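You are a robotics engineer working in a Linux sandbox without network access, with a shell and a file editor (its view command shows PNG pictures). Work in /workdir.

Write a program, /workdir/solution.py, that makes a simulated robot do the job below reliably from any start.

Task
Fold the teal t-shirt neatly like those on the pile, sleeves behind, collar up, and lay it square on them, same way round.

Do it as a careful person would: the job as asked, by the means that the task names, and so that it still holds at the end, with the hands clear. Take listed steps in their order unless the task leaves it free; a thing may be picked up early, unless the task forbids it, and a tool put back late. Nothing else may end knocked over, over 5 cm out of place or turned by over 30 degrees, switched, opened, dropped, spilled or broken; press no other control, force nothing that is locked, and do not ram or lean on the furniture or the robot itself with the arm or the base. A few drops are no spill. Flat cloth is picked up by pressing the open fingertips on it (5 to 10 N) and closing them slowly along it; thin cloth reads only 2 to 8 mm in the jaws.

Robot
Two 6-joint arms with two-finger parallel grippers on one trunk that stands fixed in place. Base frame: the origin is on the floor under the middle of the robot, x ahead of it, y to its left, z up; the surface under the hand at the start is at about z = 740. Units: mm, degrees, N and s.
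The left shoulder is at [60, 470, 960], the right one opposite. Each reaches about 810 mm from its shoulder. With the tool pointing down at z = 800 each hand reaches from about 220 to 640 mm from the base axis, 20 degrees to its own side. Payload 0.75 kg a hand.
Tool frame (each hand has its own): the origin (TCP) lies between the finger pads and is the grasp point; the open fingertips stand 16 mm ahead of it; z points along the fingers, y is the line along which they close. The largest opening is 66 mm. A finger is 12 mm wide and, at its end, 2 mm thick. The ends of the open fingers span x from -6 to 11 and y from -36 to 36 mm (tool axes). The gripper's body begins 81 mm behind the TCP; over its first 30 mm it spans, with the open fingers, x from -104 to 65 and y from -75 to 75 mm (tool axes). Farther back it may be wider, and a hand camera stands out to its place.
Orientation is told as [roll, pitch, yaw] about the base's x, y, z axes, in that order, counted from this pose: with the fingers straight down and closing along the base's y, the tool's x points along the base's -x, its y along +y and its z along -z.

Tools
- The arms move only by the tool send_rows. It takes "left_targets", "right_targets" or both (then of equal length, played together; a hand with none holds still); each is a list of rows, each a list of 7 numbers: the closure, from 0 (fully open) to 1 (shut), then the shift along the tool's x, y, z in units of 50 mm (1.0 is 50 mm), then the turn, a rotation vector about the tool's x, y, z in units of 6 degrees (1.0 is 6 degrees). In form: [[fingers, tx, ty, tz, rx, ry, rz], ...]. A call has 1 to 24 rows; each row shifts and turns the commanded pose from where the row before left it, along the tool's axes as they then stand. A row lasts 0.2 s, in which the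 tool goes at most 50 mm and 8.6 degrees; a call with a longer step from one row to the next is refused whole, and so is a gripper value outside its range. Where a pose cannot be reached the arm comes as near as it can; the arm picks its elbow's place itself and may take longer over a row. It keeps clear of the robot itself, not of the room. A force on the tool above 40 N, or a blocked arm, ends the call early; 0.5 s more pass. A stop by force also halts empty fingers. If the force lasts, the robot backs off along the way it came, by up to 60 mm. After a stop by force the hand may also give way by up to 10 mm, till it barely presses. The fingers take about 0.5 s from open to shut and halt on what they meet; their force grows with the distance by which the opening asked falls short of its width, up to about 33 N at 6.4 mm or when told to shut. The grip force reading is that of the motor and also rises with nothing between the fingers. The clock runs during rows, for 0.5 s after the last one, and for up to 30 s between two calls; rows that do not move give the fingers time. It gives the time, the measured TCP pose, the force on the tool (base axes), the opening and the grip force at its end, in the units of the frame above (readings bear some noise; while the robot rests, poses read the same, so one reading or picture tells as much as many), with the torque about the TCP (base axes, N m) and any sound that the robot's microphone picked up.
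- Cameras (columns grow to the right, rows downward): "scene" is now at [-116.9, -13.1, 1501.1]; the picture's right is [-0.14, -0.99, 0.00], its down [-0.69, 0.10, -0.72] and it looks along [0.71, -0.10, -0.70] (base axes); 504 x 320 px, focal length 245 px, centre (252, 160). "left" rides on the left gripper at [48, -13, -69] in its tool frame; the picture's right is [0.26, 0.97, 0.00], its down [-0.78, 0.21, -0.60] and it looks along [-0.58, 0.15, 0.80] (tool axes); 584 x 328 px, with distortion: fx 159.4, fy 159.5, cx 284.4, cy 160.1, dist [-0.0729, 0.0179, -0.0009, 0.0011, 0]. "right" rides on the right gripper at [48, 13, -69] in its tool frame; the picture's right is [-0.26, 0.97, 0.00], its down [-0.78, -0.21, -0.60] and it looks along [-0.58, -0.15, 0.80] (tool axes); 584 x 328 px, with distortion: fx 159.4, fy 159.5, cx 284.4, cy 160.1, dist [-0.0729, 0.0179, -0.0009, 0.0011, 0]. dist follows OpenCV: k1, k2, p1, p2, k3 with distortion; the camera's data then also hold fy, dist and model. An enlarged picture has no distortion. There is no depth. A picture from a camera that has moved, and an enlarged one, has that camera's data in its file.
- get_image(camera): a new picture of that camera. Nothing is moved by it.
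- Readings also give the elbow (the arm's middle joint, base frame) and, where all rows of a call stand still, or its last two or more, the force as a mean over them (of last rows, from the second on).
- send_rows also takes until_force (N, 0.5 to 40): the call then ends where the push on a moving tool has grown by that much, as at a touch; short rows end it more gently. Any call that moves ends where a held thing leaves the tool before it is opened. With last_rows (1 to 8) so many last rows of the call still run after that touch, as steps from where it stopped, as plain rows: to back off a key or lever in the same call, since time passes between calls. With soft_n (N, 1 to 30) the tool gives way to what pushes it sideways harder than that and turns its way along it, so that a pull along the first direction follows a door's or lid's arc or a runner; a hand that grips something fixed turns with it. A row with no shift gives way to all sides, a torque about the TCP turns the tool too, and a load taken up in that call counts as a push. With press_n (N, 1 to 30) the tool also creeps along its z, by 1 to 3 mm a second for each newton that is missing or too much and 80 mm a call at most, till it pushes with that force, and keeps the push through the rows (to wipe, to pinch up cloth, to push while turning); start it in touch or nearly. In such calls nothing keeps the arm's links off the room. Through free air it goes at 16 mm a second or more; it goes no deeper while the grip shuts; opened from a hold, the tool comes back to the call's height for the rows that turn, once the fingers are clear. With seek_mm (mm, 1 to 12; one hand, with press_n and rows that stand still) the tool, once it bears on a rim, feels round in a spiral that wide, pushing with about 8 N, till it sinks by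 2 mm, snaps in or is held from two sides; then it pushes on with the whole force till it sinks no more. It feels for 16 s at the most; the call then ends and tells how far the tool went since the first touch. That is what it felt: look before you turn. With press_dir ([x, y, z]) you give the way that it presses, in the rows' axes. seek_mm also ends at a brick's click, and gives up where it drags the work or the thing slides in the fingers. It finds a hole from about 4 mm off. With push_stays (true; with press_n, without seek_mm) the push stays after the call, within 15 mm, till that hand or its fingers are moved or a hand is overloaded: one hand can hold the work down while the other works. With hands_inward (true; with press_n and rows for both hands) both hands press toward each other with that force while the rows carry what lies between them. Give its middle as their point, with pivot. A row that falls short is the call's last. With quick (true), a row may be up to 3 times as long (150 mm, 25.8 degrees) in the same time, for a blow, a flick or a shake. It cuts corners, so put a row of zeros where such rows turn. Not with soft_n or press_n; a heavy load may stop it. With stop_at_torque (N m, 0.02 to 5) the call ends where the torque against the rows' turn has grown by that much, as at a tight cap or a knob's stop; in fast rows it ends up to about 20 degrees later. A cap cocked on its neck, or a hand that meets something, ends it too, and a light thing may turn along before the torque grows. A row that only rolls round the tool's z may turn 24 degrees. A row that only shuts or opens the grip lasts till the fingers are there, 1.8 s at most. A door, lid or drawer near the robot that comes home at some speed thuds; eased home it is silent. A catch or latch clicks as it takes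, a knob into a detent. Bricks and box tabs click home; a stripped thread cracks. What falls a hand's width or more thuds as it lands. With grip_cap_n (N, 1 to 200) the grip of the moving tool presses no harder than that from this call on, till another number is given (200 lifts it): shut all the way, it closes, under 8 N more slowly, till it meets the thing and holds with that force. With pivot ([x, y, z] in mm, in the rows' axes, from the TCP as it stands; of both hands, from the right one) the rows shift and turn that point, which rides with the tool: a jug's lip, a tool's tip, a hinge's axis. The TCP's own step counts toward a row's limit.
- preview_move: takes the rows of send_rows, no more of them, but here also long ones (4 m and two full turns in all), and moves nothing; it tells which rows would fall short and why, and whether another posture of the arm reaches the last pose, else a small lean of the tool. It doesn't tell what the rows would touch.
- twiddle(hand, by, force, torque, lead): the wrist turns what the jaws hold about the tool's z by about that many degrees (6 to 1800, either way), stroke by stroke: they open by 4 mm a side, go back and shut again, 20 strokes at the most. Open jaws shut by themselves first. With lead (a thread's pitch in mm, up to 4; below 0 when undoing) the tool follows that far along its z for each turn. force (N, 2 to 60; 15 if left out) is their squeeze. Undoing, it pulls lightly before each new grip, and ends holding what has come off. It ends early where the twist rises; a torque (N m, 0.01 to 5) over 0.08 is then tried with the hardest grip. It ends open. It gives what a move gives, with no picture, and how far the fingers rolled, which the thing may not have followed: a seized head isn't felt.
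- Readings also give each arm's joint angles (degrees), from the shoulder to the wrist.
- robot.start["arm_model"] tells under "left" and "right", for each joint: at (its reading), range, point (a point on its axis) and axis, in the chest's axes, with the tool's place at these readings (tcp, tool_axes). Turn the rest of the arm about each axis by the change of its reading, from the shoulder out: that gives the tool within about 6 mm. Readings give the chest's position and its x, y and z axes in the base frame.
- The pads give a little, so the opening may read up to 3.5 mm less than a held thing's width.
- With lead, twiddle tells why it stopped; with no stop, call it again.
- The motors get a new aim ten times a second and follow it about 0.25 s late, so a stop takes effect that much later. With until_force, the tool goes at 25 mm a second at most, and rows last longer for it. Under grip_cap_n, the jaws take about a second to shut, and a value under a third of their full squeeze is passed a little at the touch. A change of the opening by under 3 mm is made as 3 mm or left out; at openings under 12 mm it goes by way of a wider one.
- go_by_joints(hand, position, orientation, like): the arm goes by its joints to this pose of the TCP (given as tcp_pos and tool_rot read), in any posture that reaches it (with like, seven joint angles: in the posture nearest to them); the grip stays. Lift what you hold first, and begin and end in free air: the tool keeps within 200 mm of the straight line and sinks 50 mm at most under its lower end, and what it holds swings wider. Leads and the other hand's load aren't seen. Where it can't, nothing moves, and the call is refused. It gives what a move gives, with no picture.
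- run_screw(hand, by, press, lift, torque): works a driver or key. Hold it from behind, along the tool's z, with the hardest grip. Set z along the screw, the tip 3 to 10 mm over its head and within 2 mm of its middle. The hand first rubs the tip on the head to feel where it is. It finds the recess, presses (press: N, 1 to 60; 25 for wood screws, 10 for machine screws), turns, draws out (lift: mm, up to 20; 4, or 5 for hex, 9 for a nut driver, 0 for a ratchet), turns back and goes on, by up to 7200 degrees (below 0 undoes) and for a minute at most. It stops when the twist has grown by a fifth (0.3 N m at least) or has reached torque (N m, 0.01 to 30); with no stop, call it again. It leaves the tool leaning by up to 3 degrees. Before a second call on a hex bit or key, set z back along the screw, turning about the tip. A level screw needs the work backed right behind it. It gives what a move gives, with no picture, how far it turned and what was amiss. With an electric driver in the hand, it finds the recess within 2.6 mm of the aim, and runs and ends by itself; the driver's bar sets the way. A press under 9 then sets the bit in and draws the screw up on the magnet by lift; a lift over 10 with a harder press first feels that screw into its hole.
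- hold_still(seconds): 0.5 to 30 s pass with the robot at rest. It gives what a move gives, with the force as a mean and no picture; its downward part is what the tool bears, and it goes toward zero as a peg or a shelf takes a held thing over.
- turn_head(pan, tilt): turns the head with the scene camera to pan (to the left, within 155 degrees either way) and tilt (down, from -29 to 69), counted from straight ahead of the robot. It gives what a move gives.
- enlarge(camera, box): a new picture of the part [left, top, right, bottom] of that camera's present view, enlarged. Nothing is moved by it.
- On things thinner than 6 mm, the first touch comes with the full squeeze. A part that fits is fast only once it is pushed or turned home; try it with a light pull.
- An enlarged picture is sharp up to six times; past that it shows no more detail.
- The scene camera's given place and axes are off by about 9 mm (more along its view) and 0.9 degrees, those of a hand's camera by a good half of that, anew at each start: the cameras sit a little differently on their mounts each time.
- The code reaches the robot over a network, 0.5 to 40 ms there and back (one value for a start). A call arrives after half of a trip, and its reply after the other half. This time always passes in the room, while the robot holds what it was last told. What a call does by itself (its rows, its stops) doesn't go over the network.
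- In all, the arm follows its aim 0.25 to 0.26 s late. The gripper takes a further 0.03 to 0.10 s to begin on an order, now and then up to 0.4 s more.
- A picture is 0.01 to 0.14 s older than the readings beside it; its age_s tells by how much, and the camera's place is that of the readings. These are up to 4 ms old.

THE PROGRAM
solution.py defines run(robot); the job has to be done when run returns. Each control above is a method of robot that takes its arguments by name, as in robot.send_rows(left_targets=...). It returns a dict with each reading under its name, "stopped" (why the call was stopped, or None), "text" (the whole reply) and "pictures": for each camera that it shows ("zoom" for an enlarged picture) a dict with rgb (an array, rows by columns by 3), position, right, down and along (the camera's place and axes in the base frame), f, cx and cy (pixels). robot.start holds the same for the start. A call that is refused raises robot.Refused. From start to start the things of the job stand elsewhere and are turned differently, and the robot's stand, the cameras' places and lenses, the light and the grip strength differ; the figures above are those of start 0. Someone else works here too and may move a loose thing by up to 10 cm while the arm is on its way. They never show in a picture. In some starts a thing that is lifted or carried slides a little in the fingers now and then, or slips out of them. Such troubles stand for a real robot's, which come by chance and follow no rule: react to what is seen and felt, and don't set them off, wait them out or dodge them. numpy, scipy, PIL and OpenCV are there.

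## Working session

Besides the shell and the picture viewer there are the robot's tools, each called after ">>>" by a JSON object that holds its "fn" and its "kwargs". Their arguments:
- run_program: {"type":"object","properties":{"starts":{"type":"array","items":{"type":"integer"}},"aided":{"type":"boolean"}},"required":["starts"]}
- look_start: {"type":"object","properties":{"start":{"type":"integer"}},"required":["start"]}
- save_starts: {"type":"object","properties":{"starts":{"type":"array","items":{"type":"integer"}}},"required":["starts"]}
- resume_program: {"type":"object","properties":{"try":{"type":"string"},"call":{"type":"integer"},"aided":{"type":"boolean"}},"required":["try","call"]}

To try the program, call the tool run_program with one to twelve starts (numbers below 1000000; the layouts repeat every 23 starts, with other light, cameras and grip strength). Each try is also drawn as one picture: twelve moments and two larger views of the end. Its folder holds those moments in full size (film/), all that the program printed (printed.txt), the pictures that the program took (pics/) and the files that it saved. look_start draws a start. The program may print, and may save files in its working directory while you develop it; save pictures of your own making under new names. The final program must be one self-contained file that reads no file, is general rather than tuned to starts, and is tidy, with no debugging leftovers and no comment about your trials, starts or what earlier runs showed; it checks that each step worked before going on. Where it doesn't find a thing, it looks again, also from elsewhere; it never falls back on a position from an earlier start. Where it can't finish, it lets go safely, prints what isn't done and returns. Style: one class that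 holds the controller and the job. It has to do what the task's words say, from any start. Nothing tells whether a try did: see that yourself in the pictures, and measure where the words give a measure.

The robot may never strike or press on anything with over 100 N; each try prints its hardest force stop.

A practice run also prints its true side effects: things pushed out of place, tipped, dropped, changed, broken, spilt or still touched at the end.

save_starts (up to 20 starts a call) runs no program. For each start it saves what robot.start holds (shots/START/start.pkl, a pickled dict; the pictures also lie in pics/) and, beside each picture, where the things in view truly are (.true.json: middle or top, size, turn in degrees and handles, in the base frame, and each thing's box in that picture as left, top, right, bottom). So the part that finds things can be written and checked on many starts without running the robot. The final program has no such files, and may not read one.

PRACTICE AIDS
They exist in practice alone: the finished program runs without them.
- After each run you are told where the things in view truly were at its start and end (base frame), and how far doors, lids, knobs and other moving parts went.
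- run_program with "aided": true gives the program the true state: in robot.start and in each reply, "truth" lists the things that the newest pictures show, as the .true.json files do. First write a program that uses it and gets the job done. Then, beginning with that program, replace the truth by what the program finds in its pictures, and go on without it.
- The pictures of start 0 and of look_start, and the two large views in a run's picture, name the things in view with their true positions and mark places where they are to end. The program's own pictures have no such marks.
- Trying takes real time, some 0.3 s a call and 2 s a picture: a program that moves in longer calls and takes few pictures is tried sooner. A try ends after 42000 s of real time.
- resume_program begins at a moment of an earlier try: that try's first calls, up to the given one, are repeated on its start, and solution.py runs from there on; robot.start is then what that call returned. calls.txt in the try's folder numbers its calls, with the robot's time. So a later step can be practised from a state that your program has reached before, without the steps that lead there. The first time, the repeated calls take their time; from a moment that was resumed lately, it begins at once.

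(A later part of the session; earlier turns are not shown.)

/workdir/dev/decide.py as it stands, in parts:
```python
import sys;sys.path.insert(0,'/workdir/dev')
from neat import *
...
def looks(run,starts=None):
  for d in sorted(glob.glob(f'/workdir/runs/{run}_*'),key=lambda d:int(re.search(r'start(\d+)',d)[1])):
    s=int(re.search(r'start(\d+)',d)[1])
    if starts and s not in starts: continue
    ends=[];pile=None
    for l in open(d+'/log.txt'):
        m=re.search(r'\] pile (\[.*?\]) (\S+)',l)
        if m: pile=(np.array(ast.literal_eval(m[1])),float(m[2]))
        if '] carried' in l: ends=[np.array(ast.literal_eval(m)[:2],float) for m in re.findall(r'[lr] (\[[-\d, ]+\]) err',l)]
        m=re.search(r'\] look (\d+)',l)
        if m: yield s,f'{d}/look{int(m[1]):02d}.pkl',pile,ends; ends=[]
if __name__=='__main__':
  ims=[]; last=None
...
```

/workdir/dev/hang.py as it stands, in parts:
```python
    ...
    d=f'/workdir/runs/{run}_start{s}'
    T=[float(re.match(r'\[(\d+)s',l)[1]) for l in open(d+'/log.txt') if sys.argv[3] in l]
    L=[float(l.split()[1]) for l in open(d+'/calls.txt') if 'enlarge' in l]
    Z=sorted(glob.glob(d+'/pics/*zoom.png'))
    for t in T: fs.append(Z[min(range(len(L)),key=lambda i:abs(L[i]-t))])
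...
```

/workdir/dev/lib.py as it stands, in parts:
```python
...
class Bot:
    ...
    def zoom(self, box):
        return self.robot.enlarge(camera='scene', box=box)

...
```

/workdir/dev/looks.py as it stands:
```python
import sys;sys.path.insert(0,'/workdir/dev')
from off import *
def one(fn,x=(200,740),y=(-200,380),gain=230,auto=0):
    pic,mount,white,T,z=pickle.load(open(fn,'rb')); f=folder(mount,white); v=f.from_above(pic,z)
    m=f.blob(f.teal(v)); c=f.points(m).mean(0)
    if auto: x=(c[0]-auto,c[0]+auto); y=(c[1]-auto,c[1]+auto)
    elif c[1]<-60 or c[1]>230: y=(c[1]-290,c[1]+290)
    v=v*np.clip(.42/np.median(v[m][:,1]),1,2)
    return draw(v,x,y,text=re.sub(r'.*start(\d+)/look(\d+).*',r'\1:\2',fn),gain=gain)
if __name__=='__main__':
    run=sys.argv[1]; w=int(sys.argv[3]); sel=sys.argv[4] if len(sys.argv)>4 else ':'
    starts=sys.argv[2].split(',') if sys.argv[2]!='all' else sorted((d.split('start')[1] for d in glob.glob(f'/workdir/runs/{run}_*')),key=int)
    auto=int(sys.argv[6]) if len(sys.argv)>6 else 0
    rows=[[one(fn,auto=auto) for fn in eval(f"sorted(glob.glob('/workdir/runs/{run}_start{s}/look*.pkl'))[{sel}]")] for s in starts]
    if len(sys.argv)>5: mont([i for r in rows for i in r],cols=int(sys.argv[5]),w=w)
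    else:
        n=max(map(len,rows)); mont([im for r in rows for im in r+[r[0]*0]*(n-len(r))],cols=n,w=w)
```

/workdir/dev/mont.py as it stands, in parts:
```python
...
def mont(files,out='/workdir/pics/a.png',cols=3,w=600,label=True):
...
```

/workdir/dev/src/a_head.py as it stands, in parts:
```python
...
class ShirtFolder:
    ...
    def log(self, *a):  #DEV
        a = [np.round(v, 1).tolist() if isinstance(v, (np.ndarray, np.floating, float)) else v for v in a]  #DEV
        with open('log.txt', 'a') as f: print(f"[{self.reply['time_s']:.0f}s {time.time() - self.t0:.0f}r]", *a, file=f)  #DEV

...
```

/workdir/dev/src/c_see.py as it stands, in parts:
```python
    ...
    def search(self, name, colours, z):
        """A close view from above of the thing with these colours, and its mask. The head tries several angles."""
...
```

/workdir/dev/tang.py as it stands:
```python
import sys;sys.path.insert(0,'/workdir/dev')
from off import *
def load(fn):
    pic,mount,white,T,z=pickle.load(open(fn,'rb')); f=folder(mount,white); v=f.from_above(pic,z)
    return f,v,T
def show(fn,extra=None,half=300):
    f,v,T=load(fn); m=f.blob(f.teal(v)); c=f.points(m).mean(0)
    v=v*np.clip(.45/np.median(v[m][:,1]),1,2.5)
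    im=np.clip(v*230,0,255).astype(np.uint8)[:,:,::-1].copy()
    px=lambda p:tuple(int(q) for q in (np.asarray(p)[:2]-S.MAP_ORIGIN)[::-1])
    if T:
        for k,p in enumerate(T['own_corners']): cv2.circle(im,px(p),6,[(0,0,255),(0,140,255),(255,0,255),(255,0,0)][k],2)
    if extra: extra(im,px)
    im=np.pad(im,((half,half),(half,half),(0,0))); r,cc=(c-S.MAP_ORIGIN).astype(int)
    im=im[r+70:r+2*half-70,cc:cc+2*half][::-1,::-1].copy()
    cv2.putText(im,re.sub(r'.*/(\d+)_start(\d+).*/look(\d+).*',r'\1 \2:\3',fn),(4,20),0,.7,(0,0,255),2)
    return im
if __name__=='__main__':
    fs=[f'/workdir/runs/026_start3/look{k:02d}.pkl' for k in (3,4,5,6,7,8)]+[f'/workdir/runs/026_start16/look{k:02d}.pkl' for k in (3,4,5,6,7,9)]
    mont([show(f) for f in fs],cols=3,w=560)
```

>>> {"fn": "run_program", "kwargs": {"starts": [0,1,3,4,5,6,8,9,10,13,15,16], "aided": true}}

```text
start 0: the program ran to its end; ended at 240 s after 174 calls; force stops 0; side effects: none; picture: runs/027_start0/film.png
truly, at the start (base frame, mm): teal crew t-shirt middle [446.0, 159.0, 768.0], its own corners (two of the hem, then the upper outer ends) [[381.0, 168.0, 742.0], [421.0, 85.0, 742.0], [455.0, 63.0, 741.0], [391.0, 234.0, 741.0]], the middle of its top edge [547.0, 152.0, 742.0], 21% lying open; folded red crew t-shirt middle [342.0, -359.0, 771.0], turned -90.0 degrees; folded blue crew t-shirt middle [353.0, -367.0, 750.0], turned -92.0 degrees
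truly, at the end (base frame, mm): teal crew t-shirt middle [320.0, -340.0, 795.0], its own corners (two of the hem, then the upper outer ends) [[417.0, -301.0, 783.0], [402.0, -345.0, 783.0], [372.0, -309.0, 783.0], [354.0, -372.0, 797.0]], the middle of its top edge [434.0, -346.0, 783.0], 28% lying open; folded red crew t-shirt middle [325.0, -347.0, 771.0], turned -91.0 degrees; folded blue crew t-shirt middle [336.0, -352.0, 750.0], turned -93.0 degrees

start 1: the program ran to its end; ended at 195 s after 141 calls; force stops 0; side effects: none; picture: runs/027_start1/film.png
truly, at the start (base frame, mm): teal crew t-shirt middle [426.0, 18.0, 768.0], its own corners (two of the hem, then the upper outer ends) [[361.0, 27.0, 742.0], [400.0, -55.0, 742.0], [434.0, -78.0, 741.0], [371.0, 94.0, 741.0]], the middle of its top edge [527.0, 10.0, 742.0], 20% lying open; folded red crew t-shirt middle [323.0, -269.0, 771.0], turned -105.0 degrees; folded blue crew t-shirt middle [330.0, -280.0, 750.0], turned -108.0 degrees
truly, at the end (base frame, mm): teal crew t-shirt middle [336.0, -269.0, 795.0], its own corners (two of the hem, then the upper outer ends) [[428.0, -265.0, 786.0], [413.0, -294.0, 785.0], [384.0, -243.0, 786.0], [354.0, -322.0, 798.0]], the middle of its top edge [449.0, -290.0, 778.0], 27% lying open

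start 3: the program ran to its end; ended at 893 s after 576 calls; force stops 0; side effects: crew pile was pushed out of place; picture: runs/027_start3/film.png
truly, at the start (base frame, mm): teal crew t-shirt middle [345.0, 20.0, 768.0], its own corners (two of the hem, then the upper outer ends) [[280.0, 32.0, 742.0], [317.0, -52.0, 742.0], [350.0, -76.0, 741.0], [293.0, 98.0, 741.0]], the middle of its top edge [446.0, 10.0, 742.0], 21% lying open; folded red crew t-shirt middle [407.0, -271.0, 771.0], turned -69.0 degrees; folded blue crew t-shirt middle [420.0, -273.0, 750.0], turned -72.0 degrees
truly, at the end (base frame, mm): teal crew t-shirt middle [442.0, 128.0, 748.0], its own corners (two of the hem, then the upper outer ends) [[238.0, 279.0, 750.0], [269.0, 38.0, 755.0], [545.0, -19.0, 750.0], [524.0, 308.0, 741.0]], the middle of its top edge [606.0, 135.0, 748.0], 77% lying open
Not done: the t-shirt could not be folded

start 4: the program ran to its end; ended at 166 s after 120 calls; force stops 0; side effects: none; picture: runs/027_start4/film.png
truly, at the start (base frame, mm): teal crew t-shirt middle [335.0, 49.0, 768.0], its own corners (two of the hem, then the upper outer ends) [[272.0, 66.0, 742.0], [301.0, -21.0, 742.0], [332.0, -48.0, 741.0], [290.0, 131.0, 741.0]], the middle of its top edge [435.0, 30.0, 742.0], 21% lying open; folded red crew t-shirt middle [453.0, -315.0, 771.0], turned -110.0 degrees; folded blue crew t-shirt middle [458.0, -323.0, 750.0], turned -113.0 degrees
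truly, at the end (base frame, mm): teal crew t-shirt middle [438.0, -314.0, 796.0], its own corners (two of the hem, then the upper outer ends) [[545.0, -299.0, 786.0], [527.0, -336.0, 783.0], [470.0, -287.0, 782.0], [443.0, -350.0, 808.0]], the middle of its top edge [538.0, -361.0, 787.0], 26% lying open; folded red crew t-shirt middle [450.0, -326.0, 771.0], turned -112.0 degrees

start 5: the program ran to its end; ended at 1772 s after 1142 calls; force stops 0; side effects: none; picture: runs/027_start5/film.png
truly, at the start (base frame, mm): teal crew t-shirt middle [416.0, 44.0, 768.0], its own corners (two of the hem, then the upper outer ends) [[351.0, 49.0, 742.0], [397.0, -31.0, 742.0], [432.0, -51.0, 741.0], [357.0, 116.0, 741.0]], the middle of its top edge [518.0, 44.0, 742.0], 21% lying open; folded red crew t-shirt middle [360.0, -413.0, 771.0], turned -90.0 degrees
truly, at the end (base frame, mm): teal crew t-shirt middle [425.0, 107.0, 747.0], its own corners (two of the hem, then the upper outer ends) [[582.0, 18.0, 742.0], [269.0, 24.0, 752.0], [249.0, 105.0, 741.0], [631.0, 108.0, 743.0]], the middle of its top edge [422.0, -15.0, 742.0], 51% lying open; folded red crew t-shirt middle [339.0, -404.0, 771.0], turned -90.0 degrees; folded blue crew t-shirt middle [346.0, -411.0, 750.0], turned -92.0 degrees
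Not done: the t-shirt could not be folded

start 6: the program ran to its end; ended at 234 s after 166 calls; force stops 0; side effects: none; picture: runs/027_start6/film.png
truly, at the start (base frame, mm): teal crew t-shirt middle [325.0, 105.0, 768.0], its own corners (two of the hem, then the upper outer ends) [[267.0, 136.0, 742.0], [277.0, 45.0, 742.0], [301.0, 11.0, 741.0], [299.0, 195.0, 741.0]], the middle of its top edge [419.0, 64.0, 742.0], 20% lying open; folded red crew t-shirt middle [446.0, -388.0, 771.0], turned -72.0 degrees; folded blue crew t-shirt middle [459.0, -388.0, 750.0], turned -74.0 degrees
truly, at the end (base frame, mm): teal crew t-shirt middle [448.0, -369.0, 793.0], its own corners (two of the hem, then the upper outer ends) [[534.0, -294.0, 783.0], [539.0, -341.0, 783.0], [433.0, -328.0, 783.0], [493.0, -377.0, 791.0]], the middle of its top edge [549.0, -330.0, 790.0], 28% lying open; folded red crew t-shirt middle [459.0, -371.0, 771.0], turned -67.0 degrees; folded blue crew t-shirt middle [470.0, -370.0, 750.0], turned -69.0 degrees

start 8: the program ran to its end; ended at 1244 s after 815 calls; force stops 0; side effects: none; picture: runs/027_start8/film.png
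truly, at the start (base frame, mm): teal crew t-shirt middle [411.0, 115.0, 768.0], its own corners (two of the hem, then the upper outer ends) [[346.0, 117.0, 742.0], [395.0, 39.0, 742.0], [431.0, 20.0, 741.0], [349.0, 184.0, 741.0]], the middle of its top edge [513.0, 119.0, 742.0], 20% lying open; folded red crew t-shirt middle [430.0, -385.0, 771.0], turned -101.0 degrees; folded blue crew t-shirt middle [438.0, -399.0, 750.0], turned -104.0 degrees
truly, at the end (base frame, mm): teal crew t-shirt middle [394.0, -385.0, 795.0], its own corners (two of the hem, then the upper outer ends) [[477.0, -384.0, 783.0], [462.0, -406.0, 783.0], [427.0, -347.0, 783.0], [421.0, -427.0, 795.0]], the middle of its top edge [510.0, -406.0, 783.0], 29% lying open; folded red crew t-shirt middle [420.0, -381.0, 771.0], turned -101.0 degrees; folded blue crew t-shirt middle [409.0, -386.0, 750.0], turned -103.0 degrees
Not done: the t-shirt is on the pile, but its size is not that of the pile
Not done: the t-shirt is on the pile, but its edges are off those of the pile
Not done: the t-shirt is on the pile, but it is not square
Not done: the t-shirt is on the pile, but a part sticks out
Not done: the t-shirt is on the pile, but it is wrinkled
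Not done: the t-shirt is on the pile, but its front is not in the middle on top

start 9: the program ran to its end; ended at 1551 s after 1018 calls; force stops 0; side effects: crew pile was pushed out of place; picture: runs/027_start9/film.png
truly, at the start (base frame, mm): teal crew t-shirt middle [484.0, 153.0, 768.0], its own corners (two of the hem, then the upper outer ends) [[420.0, 167.0, 742.0], [452.0, 82.0, 742.0], [485.0, 56.0, 741.0], [436.0, 233.0, 741.0]], the middle of its top edge [585.0, 137.0, 742.0], 20% lying open; folded red crew t-shirt middle [391.0, -245.0, 771.0], turned -83.0 degrees; folded blue crew t-shirt middle [404.0, -248.0, 750.0], turned -86.0 degrees
truly, at the end (base frame, mm): teal crew t-shirt middle [423.0, 108.0, 746.0], its own corners (two of the hem, then the upper outer ends) [[589.0, 21.0, 749.0], [275.0, 4.0, 742.0], [234.0, 97.0, 741.0], [651.0, 102.0, 745.0]], the middle of its top edge [426.0, -8.0, 742.0], 54% lying open
Not done: the t-shirt could not be folded

start 10: the program ran to its end; ended at 1226 s after 807 calls; force stops 0; side effects: none; picture: runs/027_start10/film.png
truly, at the start (base frame, mm): teal crew t-shirt middle [557.0, 186.0, 768.0], its own corners (two of the hem, then the upper outer ends) [[498.0, 214.0, 742.0], [511.0, 123.0, 742.0], [537.0, 91.0, 741.0], [527.0, 274.0, 741.0]], the middle of its top edge [652.0, 149.0, 742.0], 21% lying open; folded red crew t-shirt middle [542.0, -304.0, 771.0], turned -103.0 degrees; folded blue crew t-shirt middle [550.0, -317.0, 750.0], turned -105.0 degrees
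truly, at the end (base frame, mm): teal crew t-shirt middle [529.0, -310.0, 798.0], its own corners (two of the hem, then the upper outer ends) [[635.0, -318.0, 783.0], [592.0, -263.0, 783.0], [595.0, -300.0, 783.0], [516.0, -325.0, 807.0]], the middle of its top edge [637.0, -351.0, 789.0], 26% lying open; yellow wide-footed mug middle [3.0, 737.0, 772.0], turned 30.0 degrees
Not done: the t-shirt is on the pile, but its size is not that of the pile
Not done: the t-shirt is on the pile, but its edges are off those of the pile
Not done: the t-shirt is on the pile, but it is not square
Not done: the t-shirt is on the pile, but a part sticks out
Not done: the t-shirt is on the pile, but it is wrinkled

start 13: the program ran to its end; ended at 1020 s after 643 calls; force stops 0; side effects: none; picture: runs/027_start13/film.png
truly, at the start (base frame, mm): teal crew t-shirt middle [439.0, 66.0, 768.0], its own corners (two of the hem, then the upper outer ends) [[384.0, 102.0, 742.0], [385.0, 10.0, 742.0], [406.0, -25.0, 741.0], [422.0, 158.0, 741.0]], the middle of its top edge [528.0, 16.0, 742.0], 20% lying open; folded red crew t-shirt middle [450.0, -357.0, 771.0], turned -115.0 degrees
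truly, at the end (base frame, mm): teal crew t-shirt middle [448.0, 116.0, 746.0], its own corners (two of the hem, then the upper outer ends) [[699.0, 197.0, 755.0], [601.0, -40.0, 741.0], [267.0, -63.0, 753.0], [464.0, 310.0, 747.0]], the middle of its top edge [267.0, 192.0, 742.0], 84% lying open; folded red crew t-shirt middle [429.0, -355.0, 771.0], turned -118.0 degrees; folded blue crew t-shirt middle [431.0, -354.0, 750.0], turned -120.0 degrees
Not done: the t-shirt could not be folded

start 15: the program ran to its end; ended at 1359 s after 856 calls; force stops 0; side effects: none; picture: runs/027_start15/film.png
truly, at the start (base frame, mm): teal crew t-shirt middle [349.0, 147.0, 768.0], its own corners (two of the hem, then the upper outer ends) [[284.0, 142.0, 742.0], [340.0, 70.0, 742.0], [378.0, 54.0, 741.0], [280.0, 209.0, 741.0]], the middle of its top edge [450.0, 161.0, 742.0], 21% lying open; folded red crew t-shirt middle [420.0, -285.0, 771.0], turned -60.0 degrees; folded blue crew t-shirt middle [432.0, -290.0, 750.0], turned -63.0 degrees
truly, at the end (base frame, mm): teal crew t-shirt middle [432.0, -277.0, 795.0], its own corners (two of the hem, then the upper outer ends) [[501.0, -223.0, 789.0], [504.0, -240.0, 785.0], [465.0, -226.0, 785.0], [454.0, -309.0, 796.0]], the middle of its top edge [515.0, -200.0, 783.0], 29% lying open
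Not done: the t-shirt is on the pile, but a part sticks out
Not done: the t-shirt is on the pile, but it is wrinkled

start 16: the program ran to its end; ended at 653 s after 423 calls; force stops 1, the hardest at 40 N; side effects: none; picture: runs/027_start16/film.png
truly, at the start (base frame, mm): teal crew t-shirt middle [408.0, 39.0, 768.0], its own corners (two of the hem, then the upper outer ends) [[343.0, 39.0, 742.0], [395.0, -37.0, 742.0], [431.0, -55.0, 741.0], [343.0, 106.0, 741.0]], the middle of its top edge [510.0, 47.0, 742.0], 20% lying open; folded red crew t-shirt middle [383.0, -327.0, 771.0], turned -63.0 degrees; folded blue crew t-shirt middle [396.0, -332.0, 750.0], turned -65.0 degrees
truly, at the end (base frame, mm): teal crew t-shirt middle [372.0, -326.0, 798.0], its own corners (two of the hem, then the upper outer ends) [[443.0, -245.0, 783.0], [362.0, -252.0, 783.0], [409.0, -259.0, 783.0], [390.0, -357.0, 801.0]], the middle of its top edge [459.0, -261.0, 785.0], 27% lying open; folded red crew t-shirt middle [371.0, -330.0, 771.0], turned -54.0 degrees; folded blue crew t-shirt middle [380.0, -330.0, 750.0], turned -56.0 degrees
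```

```bash
cd /workdir; cat > dev/flow.py <<'E'
import sys,glob,re
run=sys.argv[1]; only=sys.argv[2].split(',') if len(sys.argv)>2 else None
for d in sorted(glob.glob(f'/workdir/runs/{run}_*'),key=lambda d:int(d.split('start')[1])):
    s=d.split('start')[1]
    if only and s not in only: continue
    out=[]
    for l in open(d+'/log.txt'):
        t=l.split('] ',1)[1]
        if t.startswith('look'): out.append('|'+t.split()[1])
        elif t.startswith('shake'): out.append({'tips':'T','hem':'H','crossed':'C'}.get(t.split()[1],t.split()[1][:3]))
        elif t.startswith('pinch '): out.append('p'+str(t.count('[')))
        elif t.startswith('eased'):
            w=[float(v) for v in re.findall(r' w (\S+)',t)]
            if min(w)<=1.1: out.append('miss'+'LR'[w[1]<w[0]])
        elif t.startswith('STOP'): out.append('slip' if 'left the' in t or 'slip' in t or 'leaves' in t else 'oor' if 'out of reach' in t else '' if 'grown' in t or 'touch' in t else 'stop')
        elif t.startswith('push '): out.append('push')
        elif t.startswith('hanging'): out.append('S')
        elif t.startswith('faults'): out.append('F'+str(t[t.rindex('['):].count("'")//2))
    print(s+':',' '.join(o for o in out if o).replace(' |','|'))
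E
python3 dev/flow.py 027; cat runs/027_*/log.txt | grep STOP | cut -d']' -f2- | sed 's/[0-9.]\+/N/g' | cut -c1-120 | sort | uniq -c | sort -rn | head
```

```text
0: |1 T p2 stop|2 H p2|3 p2 stop oor|4 push push push push push push|5 p2 S|6 F0 push|7 push|8
1: |1 T p2 stop|2 H p2|3 p2 oor|4 push push|5 push|6 p2 S|7 F0 push|8
3: |1 T p2 stop|2 H p2|3 p2 stop oor|4 push|5 p2 S|6 F2|7|8 p1|9 T p2 stop stop|10 p1|11 T p2 stop stop stop|12 T p2 stop stop|13 T p2 stop|14 H p2 stop|15 H p2 stop|16 H p2 stop|17 T p2 missR|18 T p2 stop stop|19 H p2 stop|20 C p2 stop|21 p2 stop oor|22 T p2 stop|23 H p2|24 p2 stop oor|25 T p2 stop stop stop|26 T p2 stop stop|27 T p2 stop stop|28 T p2 stop|29 H p2 stop|30 T p2 stop stop stop|31 H p2 stop|32 H p2 stop stop|33
4: |1 T p2 stop|2 H p2|3 p2 stop|4 push|5 p2 S|6 F0 push|7
5: |1 T p2 stop|2 H p2|3 p2 stop oor|4 push|5 p2 S|6 F3|7|8 p1|9 T p2 stop stop|10 T p2 stop stop|11 T p2 missR|12 T p2 stop stop|13 H p2 stop|14 p2 stop oor|15 push|16 p2 S|17 F1|18|19 p1|20 T p2 stop stop|21 T p2 stop stop|22 T p2 stop|23 T p2 stop|24 H p2 stop|25 C p2 stop stop|26 p2 stop stop oor|27 T p2 stop stop|28 T p2 stop|29 T p2 stop|30 H p2 stop stop|31 H p2 stop stop|32 H p2 stop stop|33 T p2 stop stop|34 T p2 stop|35 T p2 stop|36 H p2 stop stop|37 p2 stop|38 p2 S|39 F1|40|41 p1|42 T p2 stop stop|43 T p2 stop stop|44 T p2 stop stop|45 T p2 stop|46 H p2 stop stop|47 H p2 stop stop|48 H p2 stop stop|49 T p2 stop stop|50 T p2 stop|51 H p2 stop|52 T p2 stop stop|53 H p2 stop|54 H p2 stop stop|55 H p2 stop stop|56 T p2 stop stop|57 T p2 stop|58 H p2 stop|59 T p2 oor stop stop|60 T p2 stop|61 H p2 slip stop|62 T p2 stop|63 H p2 stop|64 p2 stop|65 push push
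6: |1 T p2 stop|2 H p2|3 p2 stop|4 push|5 p2 S|6 F0 push|7 push|8 push|9 push|10 push|11 push|12
8: |1 T p2 stop|2 H p2|3 p2 stop oor|4 push push|5 p2 S|6 F1|7|8 p1|9 T p2 stop stop|10 T p2 stop|11 T p2|12 H p2|13 T p2 missR|14 T p2 stop|15 H p2 stop|16 C p2 stop stop|17 p2 stop stop oor|18 H p2 stop stop|19 T p2 stop stop|20 H p2 stop|21 p2 stop|22 p2 S|23 F6|24|25 p1|26 T p2 stop stop|27 T p2 stop stop|28 T p2 stop|29 T p2 stop stop|30 H p2 stop|31 p2 stop|32 p2 S|33 F6|34|35 p1|36 T p2 stop stop|37 T p2 stop stop|38 H p2|39 T p2 stop stop|40 T p2 stop|41 T p2 stop|42 T p2 stop|43 T p2 stop|44 T p2 stop|45 H p2 stop|46 p2 stop oor|47 p2 S|48 F6 push|49 push|50
9: |1 T p2 stop|2 H p2|3 p2 stop|4 push|5 p2 stop S|6 F5|7|8 p1|9 T p2 stop stop|10 T p2 stop stop|11 T p2|12 H p2 stop|13 p2 oor|14 p2 S|15 F1|16|17 p1|18 T p2 stop stop|19 T p2 missR|20 T p2 missR|21 T p2 missR|22 T p2 missR|23 T p2 stop stop|24 T p2 missR|25 T p2 stop|26 H p2|27 T p2 stop stop|28 H p2 stop stop|29 p2 stop oor|30 push|31 p2 S|32 F2|33|34 p1|35 T p2 stop stop|36 T p2 stop stop|37 T p2 stop stop stop|38 T p2 stop stop|39 T p2 stop stop|40 T p2 oor stop|41 H p2 stop stop|42 C p2 stop stop|43 p2 stop stop oor|44 T p2 stop|45 T p2 stop stop|46 T p2 stop|47 T p2 stop|48 H p2 stop|49 C p2 stop stop|50 p2 stop stop oor|51 T p2 stop stop|52 T p2 stop stop|53 T p2 stop|54 T p2 stop stop|55 H p2 stop|56 C p2 stop stop|57 p2 stop oor|58 T p2 stop stop|59 H p2 stop stop|60 p2 stop oor|61
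10: |1 p1 missR|2 T p2 stop|3 H p2|4 p2 stop oor|5 push|6 p2 S|7 F3|8|9 p1|10 T p2 stop stop|11 T p2 stop stop|12 T p2|13 H p2 stop|14 T p2 missR|15 T p2 stop stop|16 H p2 stop|17 C p2 stop|18 p2 stop stop oor|19 T p2 stop|20 H p2 stop|21 p2 stop oor|22 p2 S|23 F2|24|25 p1|26 T p2 stop stop stop|27 T p2 stop stop|28 H p2|29 T p2 stop stop|30 H p2 stop|31 p2 stop oor|32 p2 S|33 F5|34|35 p1|36 T p2 stop stop|37 T p2 stop stop|38 T p2 stop stop|39 T p2 stop|40 H p2|41 C p2 stop stop|42 p2 stop stop oor|43 H p2 stop|44 T p2 stop|45 H p2 stop|46 p2 stop|47 p2 S|48 F5 push|49 push|50
13: |1 T p2 stop|2 H p2|3 p2 stop oor|4 push push|5 p2 S|6 F3|7|8 p1|9 T p2 stop stop|10 T p2 stop|11 T p2 stop stop|12 T p2 stop|13 H p2 stop|14 C p2 stop stop|15 p2 stop stop oor|16 T p2 stop|17 T p2 stop|18 T p2|19 H p2 stop|20 T p2 stop stop|21 T p2 stop|22 T p2 stop|23 H p2 stop|24 C p2 stop|25 p2 stop stop oor|26 T p2 slip|27 T p2 stop stop|28 T p2 stop|29 H p2 stop|30 C p2 stop|31 p2 stop stop oor|32 T p2 stop stop|33 T p2 stop|34 H p2 stop|35 push push
15: |1 T p2 stop|2 H p2 stop|3 p2 stop oor|4 push|5 p2 S|6 F2|7|8 p1|9 T p2 stop stop|10 T p2 stop stop|11 T p2 stop stop|12 T p2 stop stop|13 T p2 stop|14 H p2 stop|15 C p2 stop|16 p2 stop stop oor|17 T p2 stop|18 T p2|19 H p2 stop|20 T p2 stop stop|21 H p2 stop|22 T p2 stop|23 T p2 stop|24 H p2 stop|25 p2 oor|26 p2 S|27 F6|28|29 p1|30 T p2 oor stop stop|31 H p2|32 T p2 stop stop stop|33 T p2 stop|34 T p2 stop stop|35 T p2 stop|36 H p2|37 C p2|38 p2 stop oor|39 p2 stop oor|40 push|41 p2 S|42 F1|43|44 p1|45 T p2 stop stop stop|46 T p2 stop|47 T p2 stop|48 H p2 stop|49 p2 stop oor|50 p2 S|51 F2 push|52
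16: |1 T p2 stop|2 H p2|3 p2 stop oor|4 push push|5 p2 S|6 F2|7|8 p1|9 T p2 stop stop|10 T p2 stop stop|11 T p2 stop stop|12 T p2 stop|13 T p2 stop stop stop|14 T p2 stop stop|15 H p2|16 T p2 stop|17 H p2|18 T p2|19 H p2|20 H p2 stop|21 p2 oor|22 p2 S|23 F0 push|24 push|25
    169  STOP stopped in row N (left hand): the force on the tool changed by as much as was asked; the commanded pose now li []
    166  STOP stopped in row N (right hand): the force on the tool changed by as much as was asked; the commanded pose now l []
     34  STOP  ['left hand out of reach, approached as far as the arm can: row N (row N: joint N at its end (N is at the shoulde
      9  STOP stopped in row N (right hand): the force on the tool changed by as much as was asked; the commanded pose now  []
      4  STOP stopped in row N (left hand): the force on the tool changed by as much as was asked; the commanded pose now l []
      2  STOP stopped in row N (right hand): the held thing left the tool; the commanded pose is now the measured one []
      2  STOP  ["right hand out of reach, approached as far as the arm can: row N (row N: the arm would meet the robot's body; s
      1  STOP stopped in row N (right hand): the force on the tool passed its limit at N N (the readings are from after the []
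      1  STOP  ["left hand out of reach, approached as far as the arm can: row N (row N: the arm would meet the robot's body; sh
```

```bash
cd /workdir; python3 dev/neat.py 027 | cut -c1-150
```

```text
027:0 [216 191] fill 0.90 out [10  4  2  3] print 4031 [-14.  -2.] ext [101. 119.] wr 1.3 0.01
027:1 [228 182] fill 0.88 out [10 14  1  2] print 4428 [-12.   2.] ext [108. 123.] wr 1.4 0.02
027:3 [223 184] fill 0.84 out [ 7  5  1 15] print 3920 [-47.  -7.] ext [107.  91.] wr 1.6 0.03
027:4 [227 178] fill 0.85 out [13 14  1  7] print 3367 [-15.  -2.] ext [110. 117.] wr 1.6 0.02
027:5 [254 200] fill 0.83 out [16 13  3 10] print 4533 [-6. 17.] ext [107. 118.] wr 1.5 0.03
027:5 [245 198] fill 0.83 out [19 12  7  1] print 4304 [-16.   8.] ext [110. 118.] wr 1.9 0.06
027:5 [234 197] fill 0.88 out [12  3  2  3] print 4376 [-9.  5.] ext [109. 116.] wr 2.0 0.08
027:6 [224 196] fill 0.88 out [14  6  4  2] print 3926 [-37.  -0.] ext [102. 114.] wr 1.7 0.03
027:8 [235 185] fill 0.85 out [16  6  5  7] print 3219 [-11.  11.] ext [109. 118.] wr 3.9 0.22
027:8 [225 222] fill 0.81 out [10  7  3 11] print 3490 [10. 23.] ext [ 86. 139.] wr 4.5 0.25
027:8 [258 220] fill 0.81 out [12 19  2  8] print 4319 [ 9. 18.] ext [104. 120.] wr 2.6 0.12
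027:8 [238 223] fill 0.79 out [13 17  1 11] print 3732 [-3. 21.] ext [112. 117.] wr 3.0 0.13
027:9 [296 193] fill 0.82 out [12 11  7 14] print 4103 [10.  4.] ext [ 90. 118.] wr 3.8 0.22
027:9 [228 196] fill 0.81 out [12 12  6 10] print 4072 [-17.  -5.] ext [111. 120.] wr 2.1 0.07
027:9 [219 199] fill 0.77 out [12 13  4 23] print 3919 [-25.   1.] ext [105. 124.] wr 2.1 0.08
027:10 [240 201] fill 0.76 out [11 19  7 10] print 4560 [-8.  2.] ext [111. 121.] wr 3.0 0.20
027:10 [239 176] fill 0.80 out [13 14  1 14] print 4095 [-21.  -2.] ext [111. 115.] wr 3.0 0.18
027:10 [262 185] fill 0.82 out [21 22  2  4] print 3498 [-6.  8.] ext [104. 107.] wr 3.6 0.24
027:10 [262 189] fill 0.75 out [24 18  6 13] print 3987 [-20.   2.] ext [101. 120.] wr 3.3 0.20
027:13 [225 215] fill 0.84 out [12  2  8 15] print 4280 [-28.  12.] ext [110. 120.] wr 2.0 0.08
027:15 [225 188] fill 0.85 out [ 6 20  2  1] print 3821 [-19. -11.] ext [103. 100.] wr 3.0 0.18
027:15 [319 183] fill 0.79 out [22  7 16  7] print 4416 [  6. -18.] ext [115.  90.] wr 9.3 0.52
027:15 [223 200] fill 0.85 out [12  8  2 11] print 4273 [-31.   1.] ext [113. 123.] wr 2.9 0.16
027:15 [230 195] fill 0.86 out [12 18  2  1] print 3960 [-15.   1.] ext [110. 119.] wr 2.4 0.11
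027:16 [246 174] fill 0.84 out [15  7  2  8] print 3096 [-8. -3.] ext [84. 86.] wr 5.2 0.21
027:16 [235 177] fill 0.86 out [19  7  1  4] print 4316 [-9. -7.] ext [111. 115.] wr 1.6 0.03
```

View /workdir/pics/a.png

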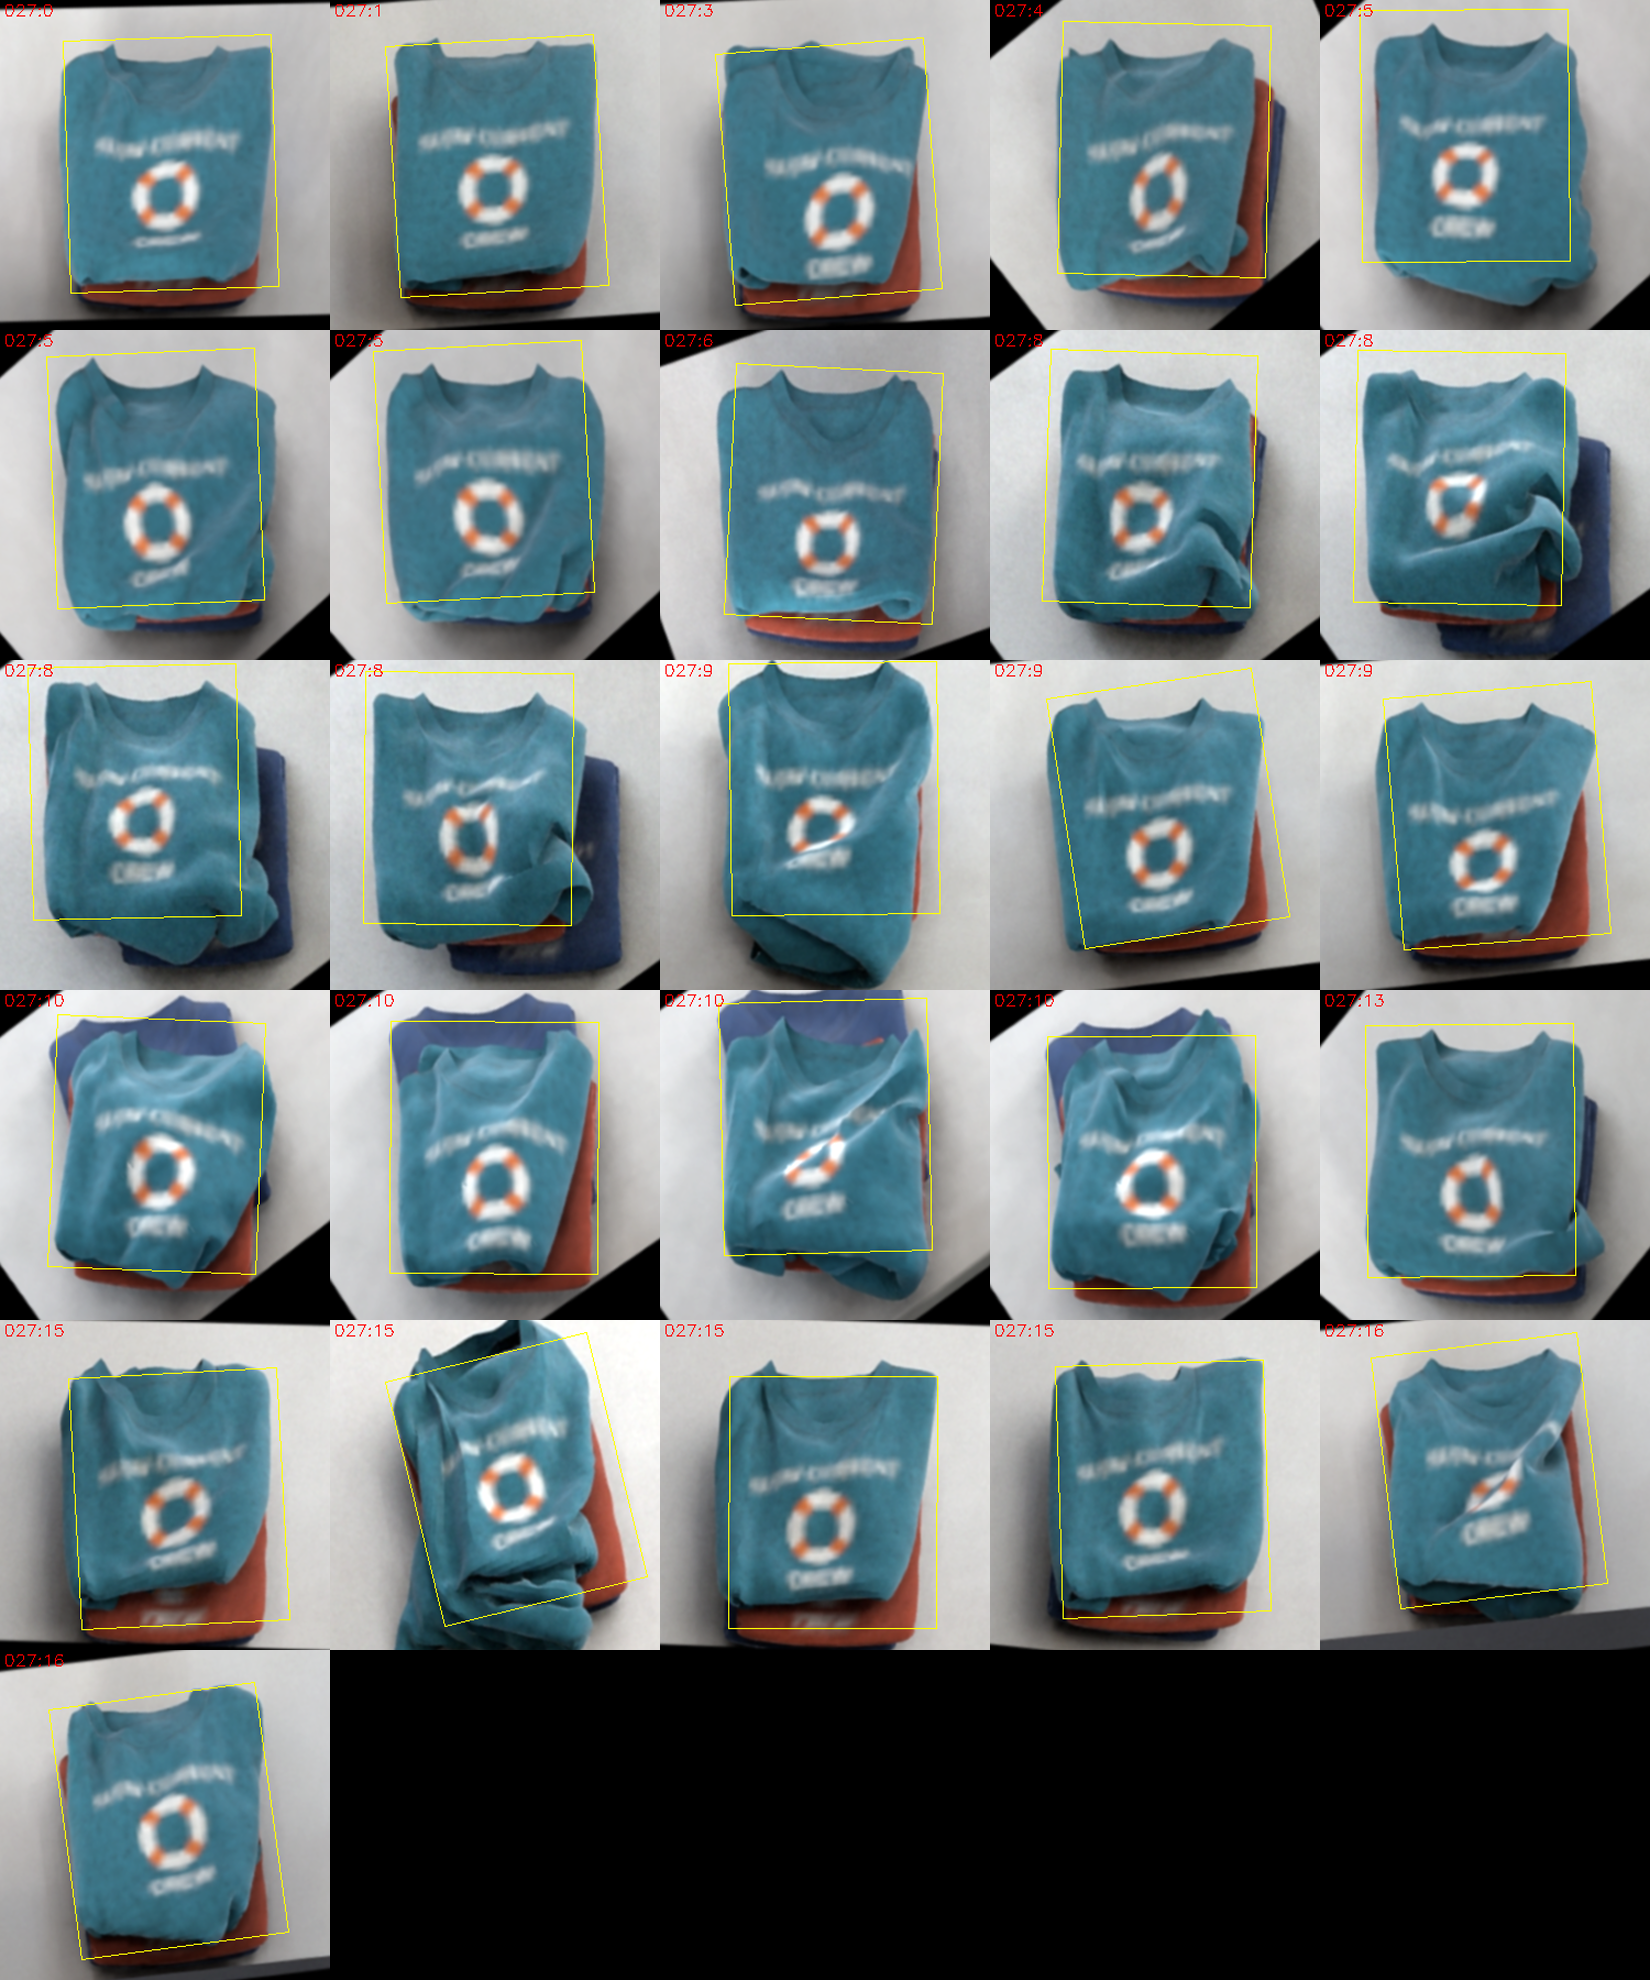

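```bash
cd /workdir; cat > dev/sdat.py <<'E'
import sys;sys.path.insert(0,'/workdir/dev')
from decide import *
import looks as LK
def events(run):
  for d in sorted(glob.glob(f'/workdir/runs/{run}_*'),key=lambda d:int(re.search(r'start(\d+)',d)[1])):
    L=open(d+'/log.txt').read().split('\n'); k=0
    for i,l in enumerate(L):
        if '] hanging' not in l: continue
        a=[j for j in range(i) if '] look' in L[j]][-1]; b=[j for j in range(i,len(L)) if '] look' in L[j]][0]
        t=float(re.match(r'\[(\d+)s',l)[1]); C=[float(c.split()[1]) for c in open(d+'/calls.txt') if 'enlarge' in c]; Z=sorted(glob.glob(d+'/pics/*zoom.png'))
        z=[j for j in range(len(C)) if abs(C[j]-t)<1.6]
        yield types.SimpleNamespace(tag=d.split('start')[1]+'abcd'[k],d=d,L=L[a:b+3],before=f"{d}/look{int(L[a].split()[3]):02d}.pkl",after=f"{d}/look{int(L[b].split()[3]):02d}.pkl",hang=Z[z[0]] if z and z[0]<len(Z) else None,variant=[l for l in L if 'variant' in l][0][-1] if any('variant' in l for l in L) else '')
        k+=1
def state(l): return [(np.array(ast.literal_eval(m[0])),np.array(ast.literal_eval(m[1])),np.array(ast.literal_eval(m[2])),float(m[3])) for m in re.findall(r'[lr] (\[[-\d, ]+\]) err (\[[-\d, ]+\]) F (\[[-\d, ]+\]) w (\S+)',l)]
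if __name__=='__main__':
  for e in events(sys.argv[1]):
    i=[k for k,l in enumerate(e.L) if '] hanging' in l][0]; half=float(e.L[i].split()[3]); C=[state(l) for l in e.L if '] carried' in l]; n=len([l for l in e.L[:i] if '] carried' in l])
    sp=lambda c:round(np.linalg.norm((c[0][0]-c[1][0])[:2])-2*half)
    E=state([l for l in e.L if '] eased' in l][0]); P=state([l for l in e.L if '] pressed' in l][-1])
    pile=re.search(r'pile (\[.*?\] \S+)',e.L[i+1])[1]
    pin=[l for l in e.L if '] pinch ' in l][0].split('pinch')[1].replace('.0,',',')
    print(e.tag,'v'+e.variant,round(half),'gap',sp(P),sp(E),[sp(c) for c in C[:n]],[sp(c) for c in C[n:]],'w',E[0][3],E[1][3],'>',C[-1][0][3],C[-1][1][3],'dz',[int(c[0][0][2]-c[1][0][2]) for c in C[n:]],pile)
E
python3 dev/sdat.py 027; for s in 0 3 5 9; do tail -1 runs/027_start$s/log.txt | cut -c1-20; done; head -3 dev/e*.py | cut -c1-150 | grep -v '^$' | head -40
```

```text
0a v0 78 gap -3 -4 [1, 13] [11, 14, 14, 12, 9] w 6.9 4.8 > 4.0 4.2 dz [0, -11, -14, 3, 6] [383.6, -166.1] 0.6
1a v0 81 gap -5 0 [3, 11] [4, 8, 12, 4, 5] w 8.1 5.9 > 4.0 5.6 dz [-15, -9, -5, 12, -3] [345.6, -176.1] -1.0
3a v1 83 gap -3 -2 [4, 18, 19] [17, 14, 1, 19, 19] w 5.6 3.9 > 4.2 3.4 dz [3, -8, -2, -1, 1] [396.0, -164.0] 0.0
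4a v1 78 gap -2 0 [3, 12, 15] [12, 14, 12, 19, 19] w 5.9 6.2 > 5.6 5.9 dz [-11, 4, 0, 4, 0] [504.8, -233.7] -41.3
5a v0 82 gap -1 0 [6, 14] [6, 10, 9, 14, 14] w 5.9 4.0 > 5.2 3.8 dz [-11, -7, -5, 1, 3] [413.1, -262.5] -42.1
5b v0 76 gap 2 1 [4, 14] [4, 7, 8, 12, 12] w 6.3 3.8 > 5.7 3.4 dz [-11, -8, -3, 9, -2] [434.6, -243.8] -40.0
5c v0 76 gap -1 0 [4, 12] [5, 8, 8, 11, 12] w 6.3 4.0 > 4.8 3.6 dz [-18, -3, -5, 6, 3] [434.6, -243.8] -40.0
6a v1 78 gap -4 -6 [1, 17, 20] [10, 11, 10, 15, 15] w 7.8 5.1 > 3.5 4.7 dz [-13, 8, -5, 8, -4] [454.7, -197.4] -23.4
8a v0 82 gap 2 -1 [5, 15] [6, 11, 11, 14, 15] w 6.2 4.5 > 4.8 4.2 dz [-7, -7, -10, 11, 3] [460.2, -216.5] -38.8
8b v0 76 gap -2 -2 [3, 12] [2, 6, 6, 10, 7] w 3.4 4.8 > 2.8 3.9 dz [-19, 5, -10, 4, 6] [499.3, -213.0] -36.6
8c v0 76 gap 2 0 [3, 17] [6, 10, 11, 15, 13] w 4.5 4.5 > 3.9 3.9 dz [-20, 6, -9, 8, 3] [499.5, -212.9] -36.6
8d v0 78 gap -1 -1 [1, 12] [1, 6, 7, 10, 9] w 4.8 4.8 > 4.5 4.5 dz [-18, -1, -3, 7, -4] [499.3, -212.9] -36.6
9a v1 82 gap 0 -1 [2, 19, 19] [28, 27, 24, 18, 20] w 3.6 3.2 > 2.9 3.1 dz [12, -1, -8, 3, -15] [377.5, -159.0] 0.0
9b v1 82 gap -1 -3 [4, 17, 19] [25, 26, 19, 23, 24] w 4.3 4.2 > 3.1 3.6 dz [-2, -8, -1, 1, -17] [377.5, -159.0] 0.0
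9c v1 68 gap -5 1 [6, 17, 19] [28, 26, 26, 27, 24] w 4.3 4.8 > 3.5 4.2 dz [-7, -13, -4, -1, -12] [379.6, -167.3] -3.2
10a v1 76 gap -4 0 [6, 13, 15] [17, 22, 21, 20, 22] w 6.4 2.9 > 4.5 2.9 dz [-10, -3, 0, 6, 0] [418.6, -248.7] -41.7
10b v1 74 gap -3 3 [5, 11, 14] [21, 22, 20, 23, 22] w 6.3 2.8 > 5.2 2.7 dz [-1, -8, 1, 0, 0] [413.7, -251.1] -36.8
10c v1 71 gap -4 3 [4, 11, 15] [17, 19, 18, 23, 24] w 4.9 3.1 > 4.2 2.8 dz [-7, -4, -7, 12, 0] [413.6, -251.1] -36.8
10d v1 72 gap -6 2 [5, 17, 20] [24, 26, 25, 30, 29] w 7.8 2.9 > 2.4 2.9 dz [-11, -2, -5, 6, 5] [413.6, -251.2] -37.1
13a v0 77 gap -1 -2 [4, 17] [10, 13, 16, 16, 17] w 5.5 6.9 > 4.1 3.9 dz [-19, 0, -7, 6, -1] [491.1, -239.4] -51.3
15a v1 79 gap -4 -3 [3, 13, 17] [12, 14, 13, 16, 16] w 4.6 4.1 > 3.8 3.5 dz [4, -16, 5, 3, -2] [389.6, -153.5] 4.8
15b v1 76 gap -5 -3 [8, 18, 22] [20, 20, 19, 21, 20] w 3.5 3.5 > 3.2 3.5 dz [4, -19, 1, 2, -6] [388.4, -153.3] 2.4
15c v1 78 gap -4 -2 [4, 15, 19] [15, 17, 15, 17, 18] w 5.2 4.1 > 3.2 3.8 dz [4, -17, -1, 5, -13] [391.3, -152.7] 2.3
15d v1 78 gap -3 -2 [3, 12, 16] [14, 16, 13, 16, 16] w 5.2 6.7 > 3.8 3.8 dz [-3, -17, 4, 2, 4] [388.9, -151.2] 8.3
16a v0 78 gap -4 -2 [5, 13] [13, 13, 10, 13, 14] w 7.0 2.5 > 4.2 2.4 dz [-6, -19, 3, 5, -5] [335.5, -129.1] 1.2
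16b v0 74 gap -5 -3 [7, 13] [13, 14, 8, 14, 14] w 3.4 3.8 > 2.9 3.5 dz [-7, -15, 1, 1, -4] [335.7, -129.6] 1.3
[240s 2229r] packet 
[893s 9388r] look 33
[1771s 17157r] pile 
[1551s 15746r] look 
==> dev/e1.py <==
def run(robot):
    b=Bot(robot)
    b.r=robot.turn_head(pan=5,tilt=45)
==> dev/e10.py <==
def run(robot):
    b=Bot(robot)
    for h in HANDS: b.cmd[h]=(np.array(PARK[h][0],float),PARK[h][1]); b.grip[h]=.45
==> dev/e11.py <==
def run(robot):
    b=Bot(robot)
    for h in HANDS: b.cmd[h]=(np.array(PARK[h][0],float),PARK[h][1]); b.grip[h]=.45
==> dev/e2.py <==
def run(robot):
    b=Bot(robot); k=which(robot); T=robot.start['truth'][0]
    b.r=robot.turn_head(pan=5,tilt=42)
==> dev/e3.py <==
def run(robot):
    b=Bot(robot); k=which(robot); T=robot.start['truth'][0]
    b.r=robot.turn_head(pan=5,tilt=42)
==> dev/e4.py <==
def run(robot):
    b=Bot(robot); T=b.table_shot()
    oc=np.array(T['own_corners']); c=np.array(T['centre'])
==> dev/e5.py <==
def run(robot):
    import pickle
    b=Bot(robot); k=which(robot); T=robot.start['truth']
==> dev/e6.py <==
def unit(v): return np.asarray(v,float)/np.linalg.norm(v)
def az(v): return np.degrees(np.arctan2(v[1],v[0]))
def run(robot):
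==> dev/e7.py <==
def run(robot):
    b=Bot(robot)
    for h in HANDS: b.cmd[h]=(np.array(PARK[h][0],float),PARK[h][1]); b.grip[h]=.45
==> dev/e8.py <==
def run(robot):
    b=Bot(robot)
    for h in HANDS: b.cmd[h]=(np.array(PARK[h][0],float),PARK[h][1]); b.grip[h]=.45
```

```bash
cd /workdir; cat > dev/strip.py <<'E'
import sys;sys.path.insert(0,'/workdir/dev')
from sdat import *
def sq(im,n=300):
    h,w=im.shape[:2]; m=min(h,w); return cv2.resize(im[(h-m)//2:(h-m)//2+m,(w-m)//2:(w-m)//2+m],(n,n),interpolation=cv2.INTER_AREA)
def lit(im):
    return np.clip(255*(im/255.)**.7,0,255).astype(np.uint8)
ims=[]
for e in events(sys.argv[1]):
    if sys.argv[2]!='all' and e.tag not in sys.argv[2].split(','): continue
    a=sq(LK.one(e.before,auto=215)); b=sq(lit(cv2.imread(e.hang))) if e.hang else a*0; c=sq(LK.one(e.after,auto=160))
    cv2.putText(b,e.tag,(4,22),0,.8,(0,0,255),2); ims+=[a,b,c]
mont(ims,cols=int(sys.argv[3]) if len(sys.argv)>3 else 6,w=int(sys.argv[4]) if len(sys.argv)>4 else 300)
E
python3 dev/strip.py 027 0a,1a,3a,4a,5a,6a,8a,9a,10a,13a,15a,16a
```

```text
(no output)
```

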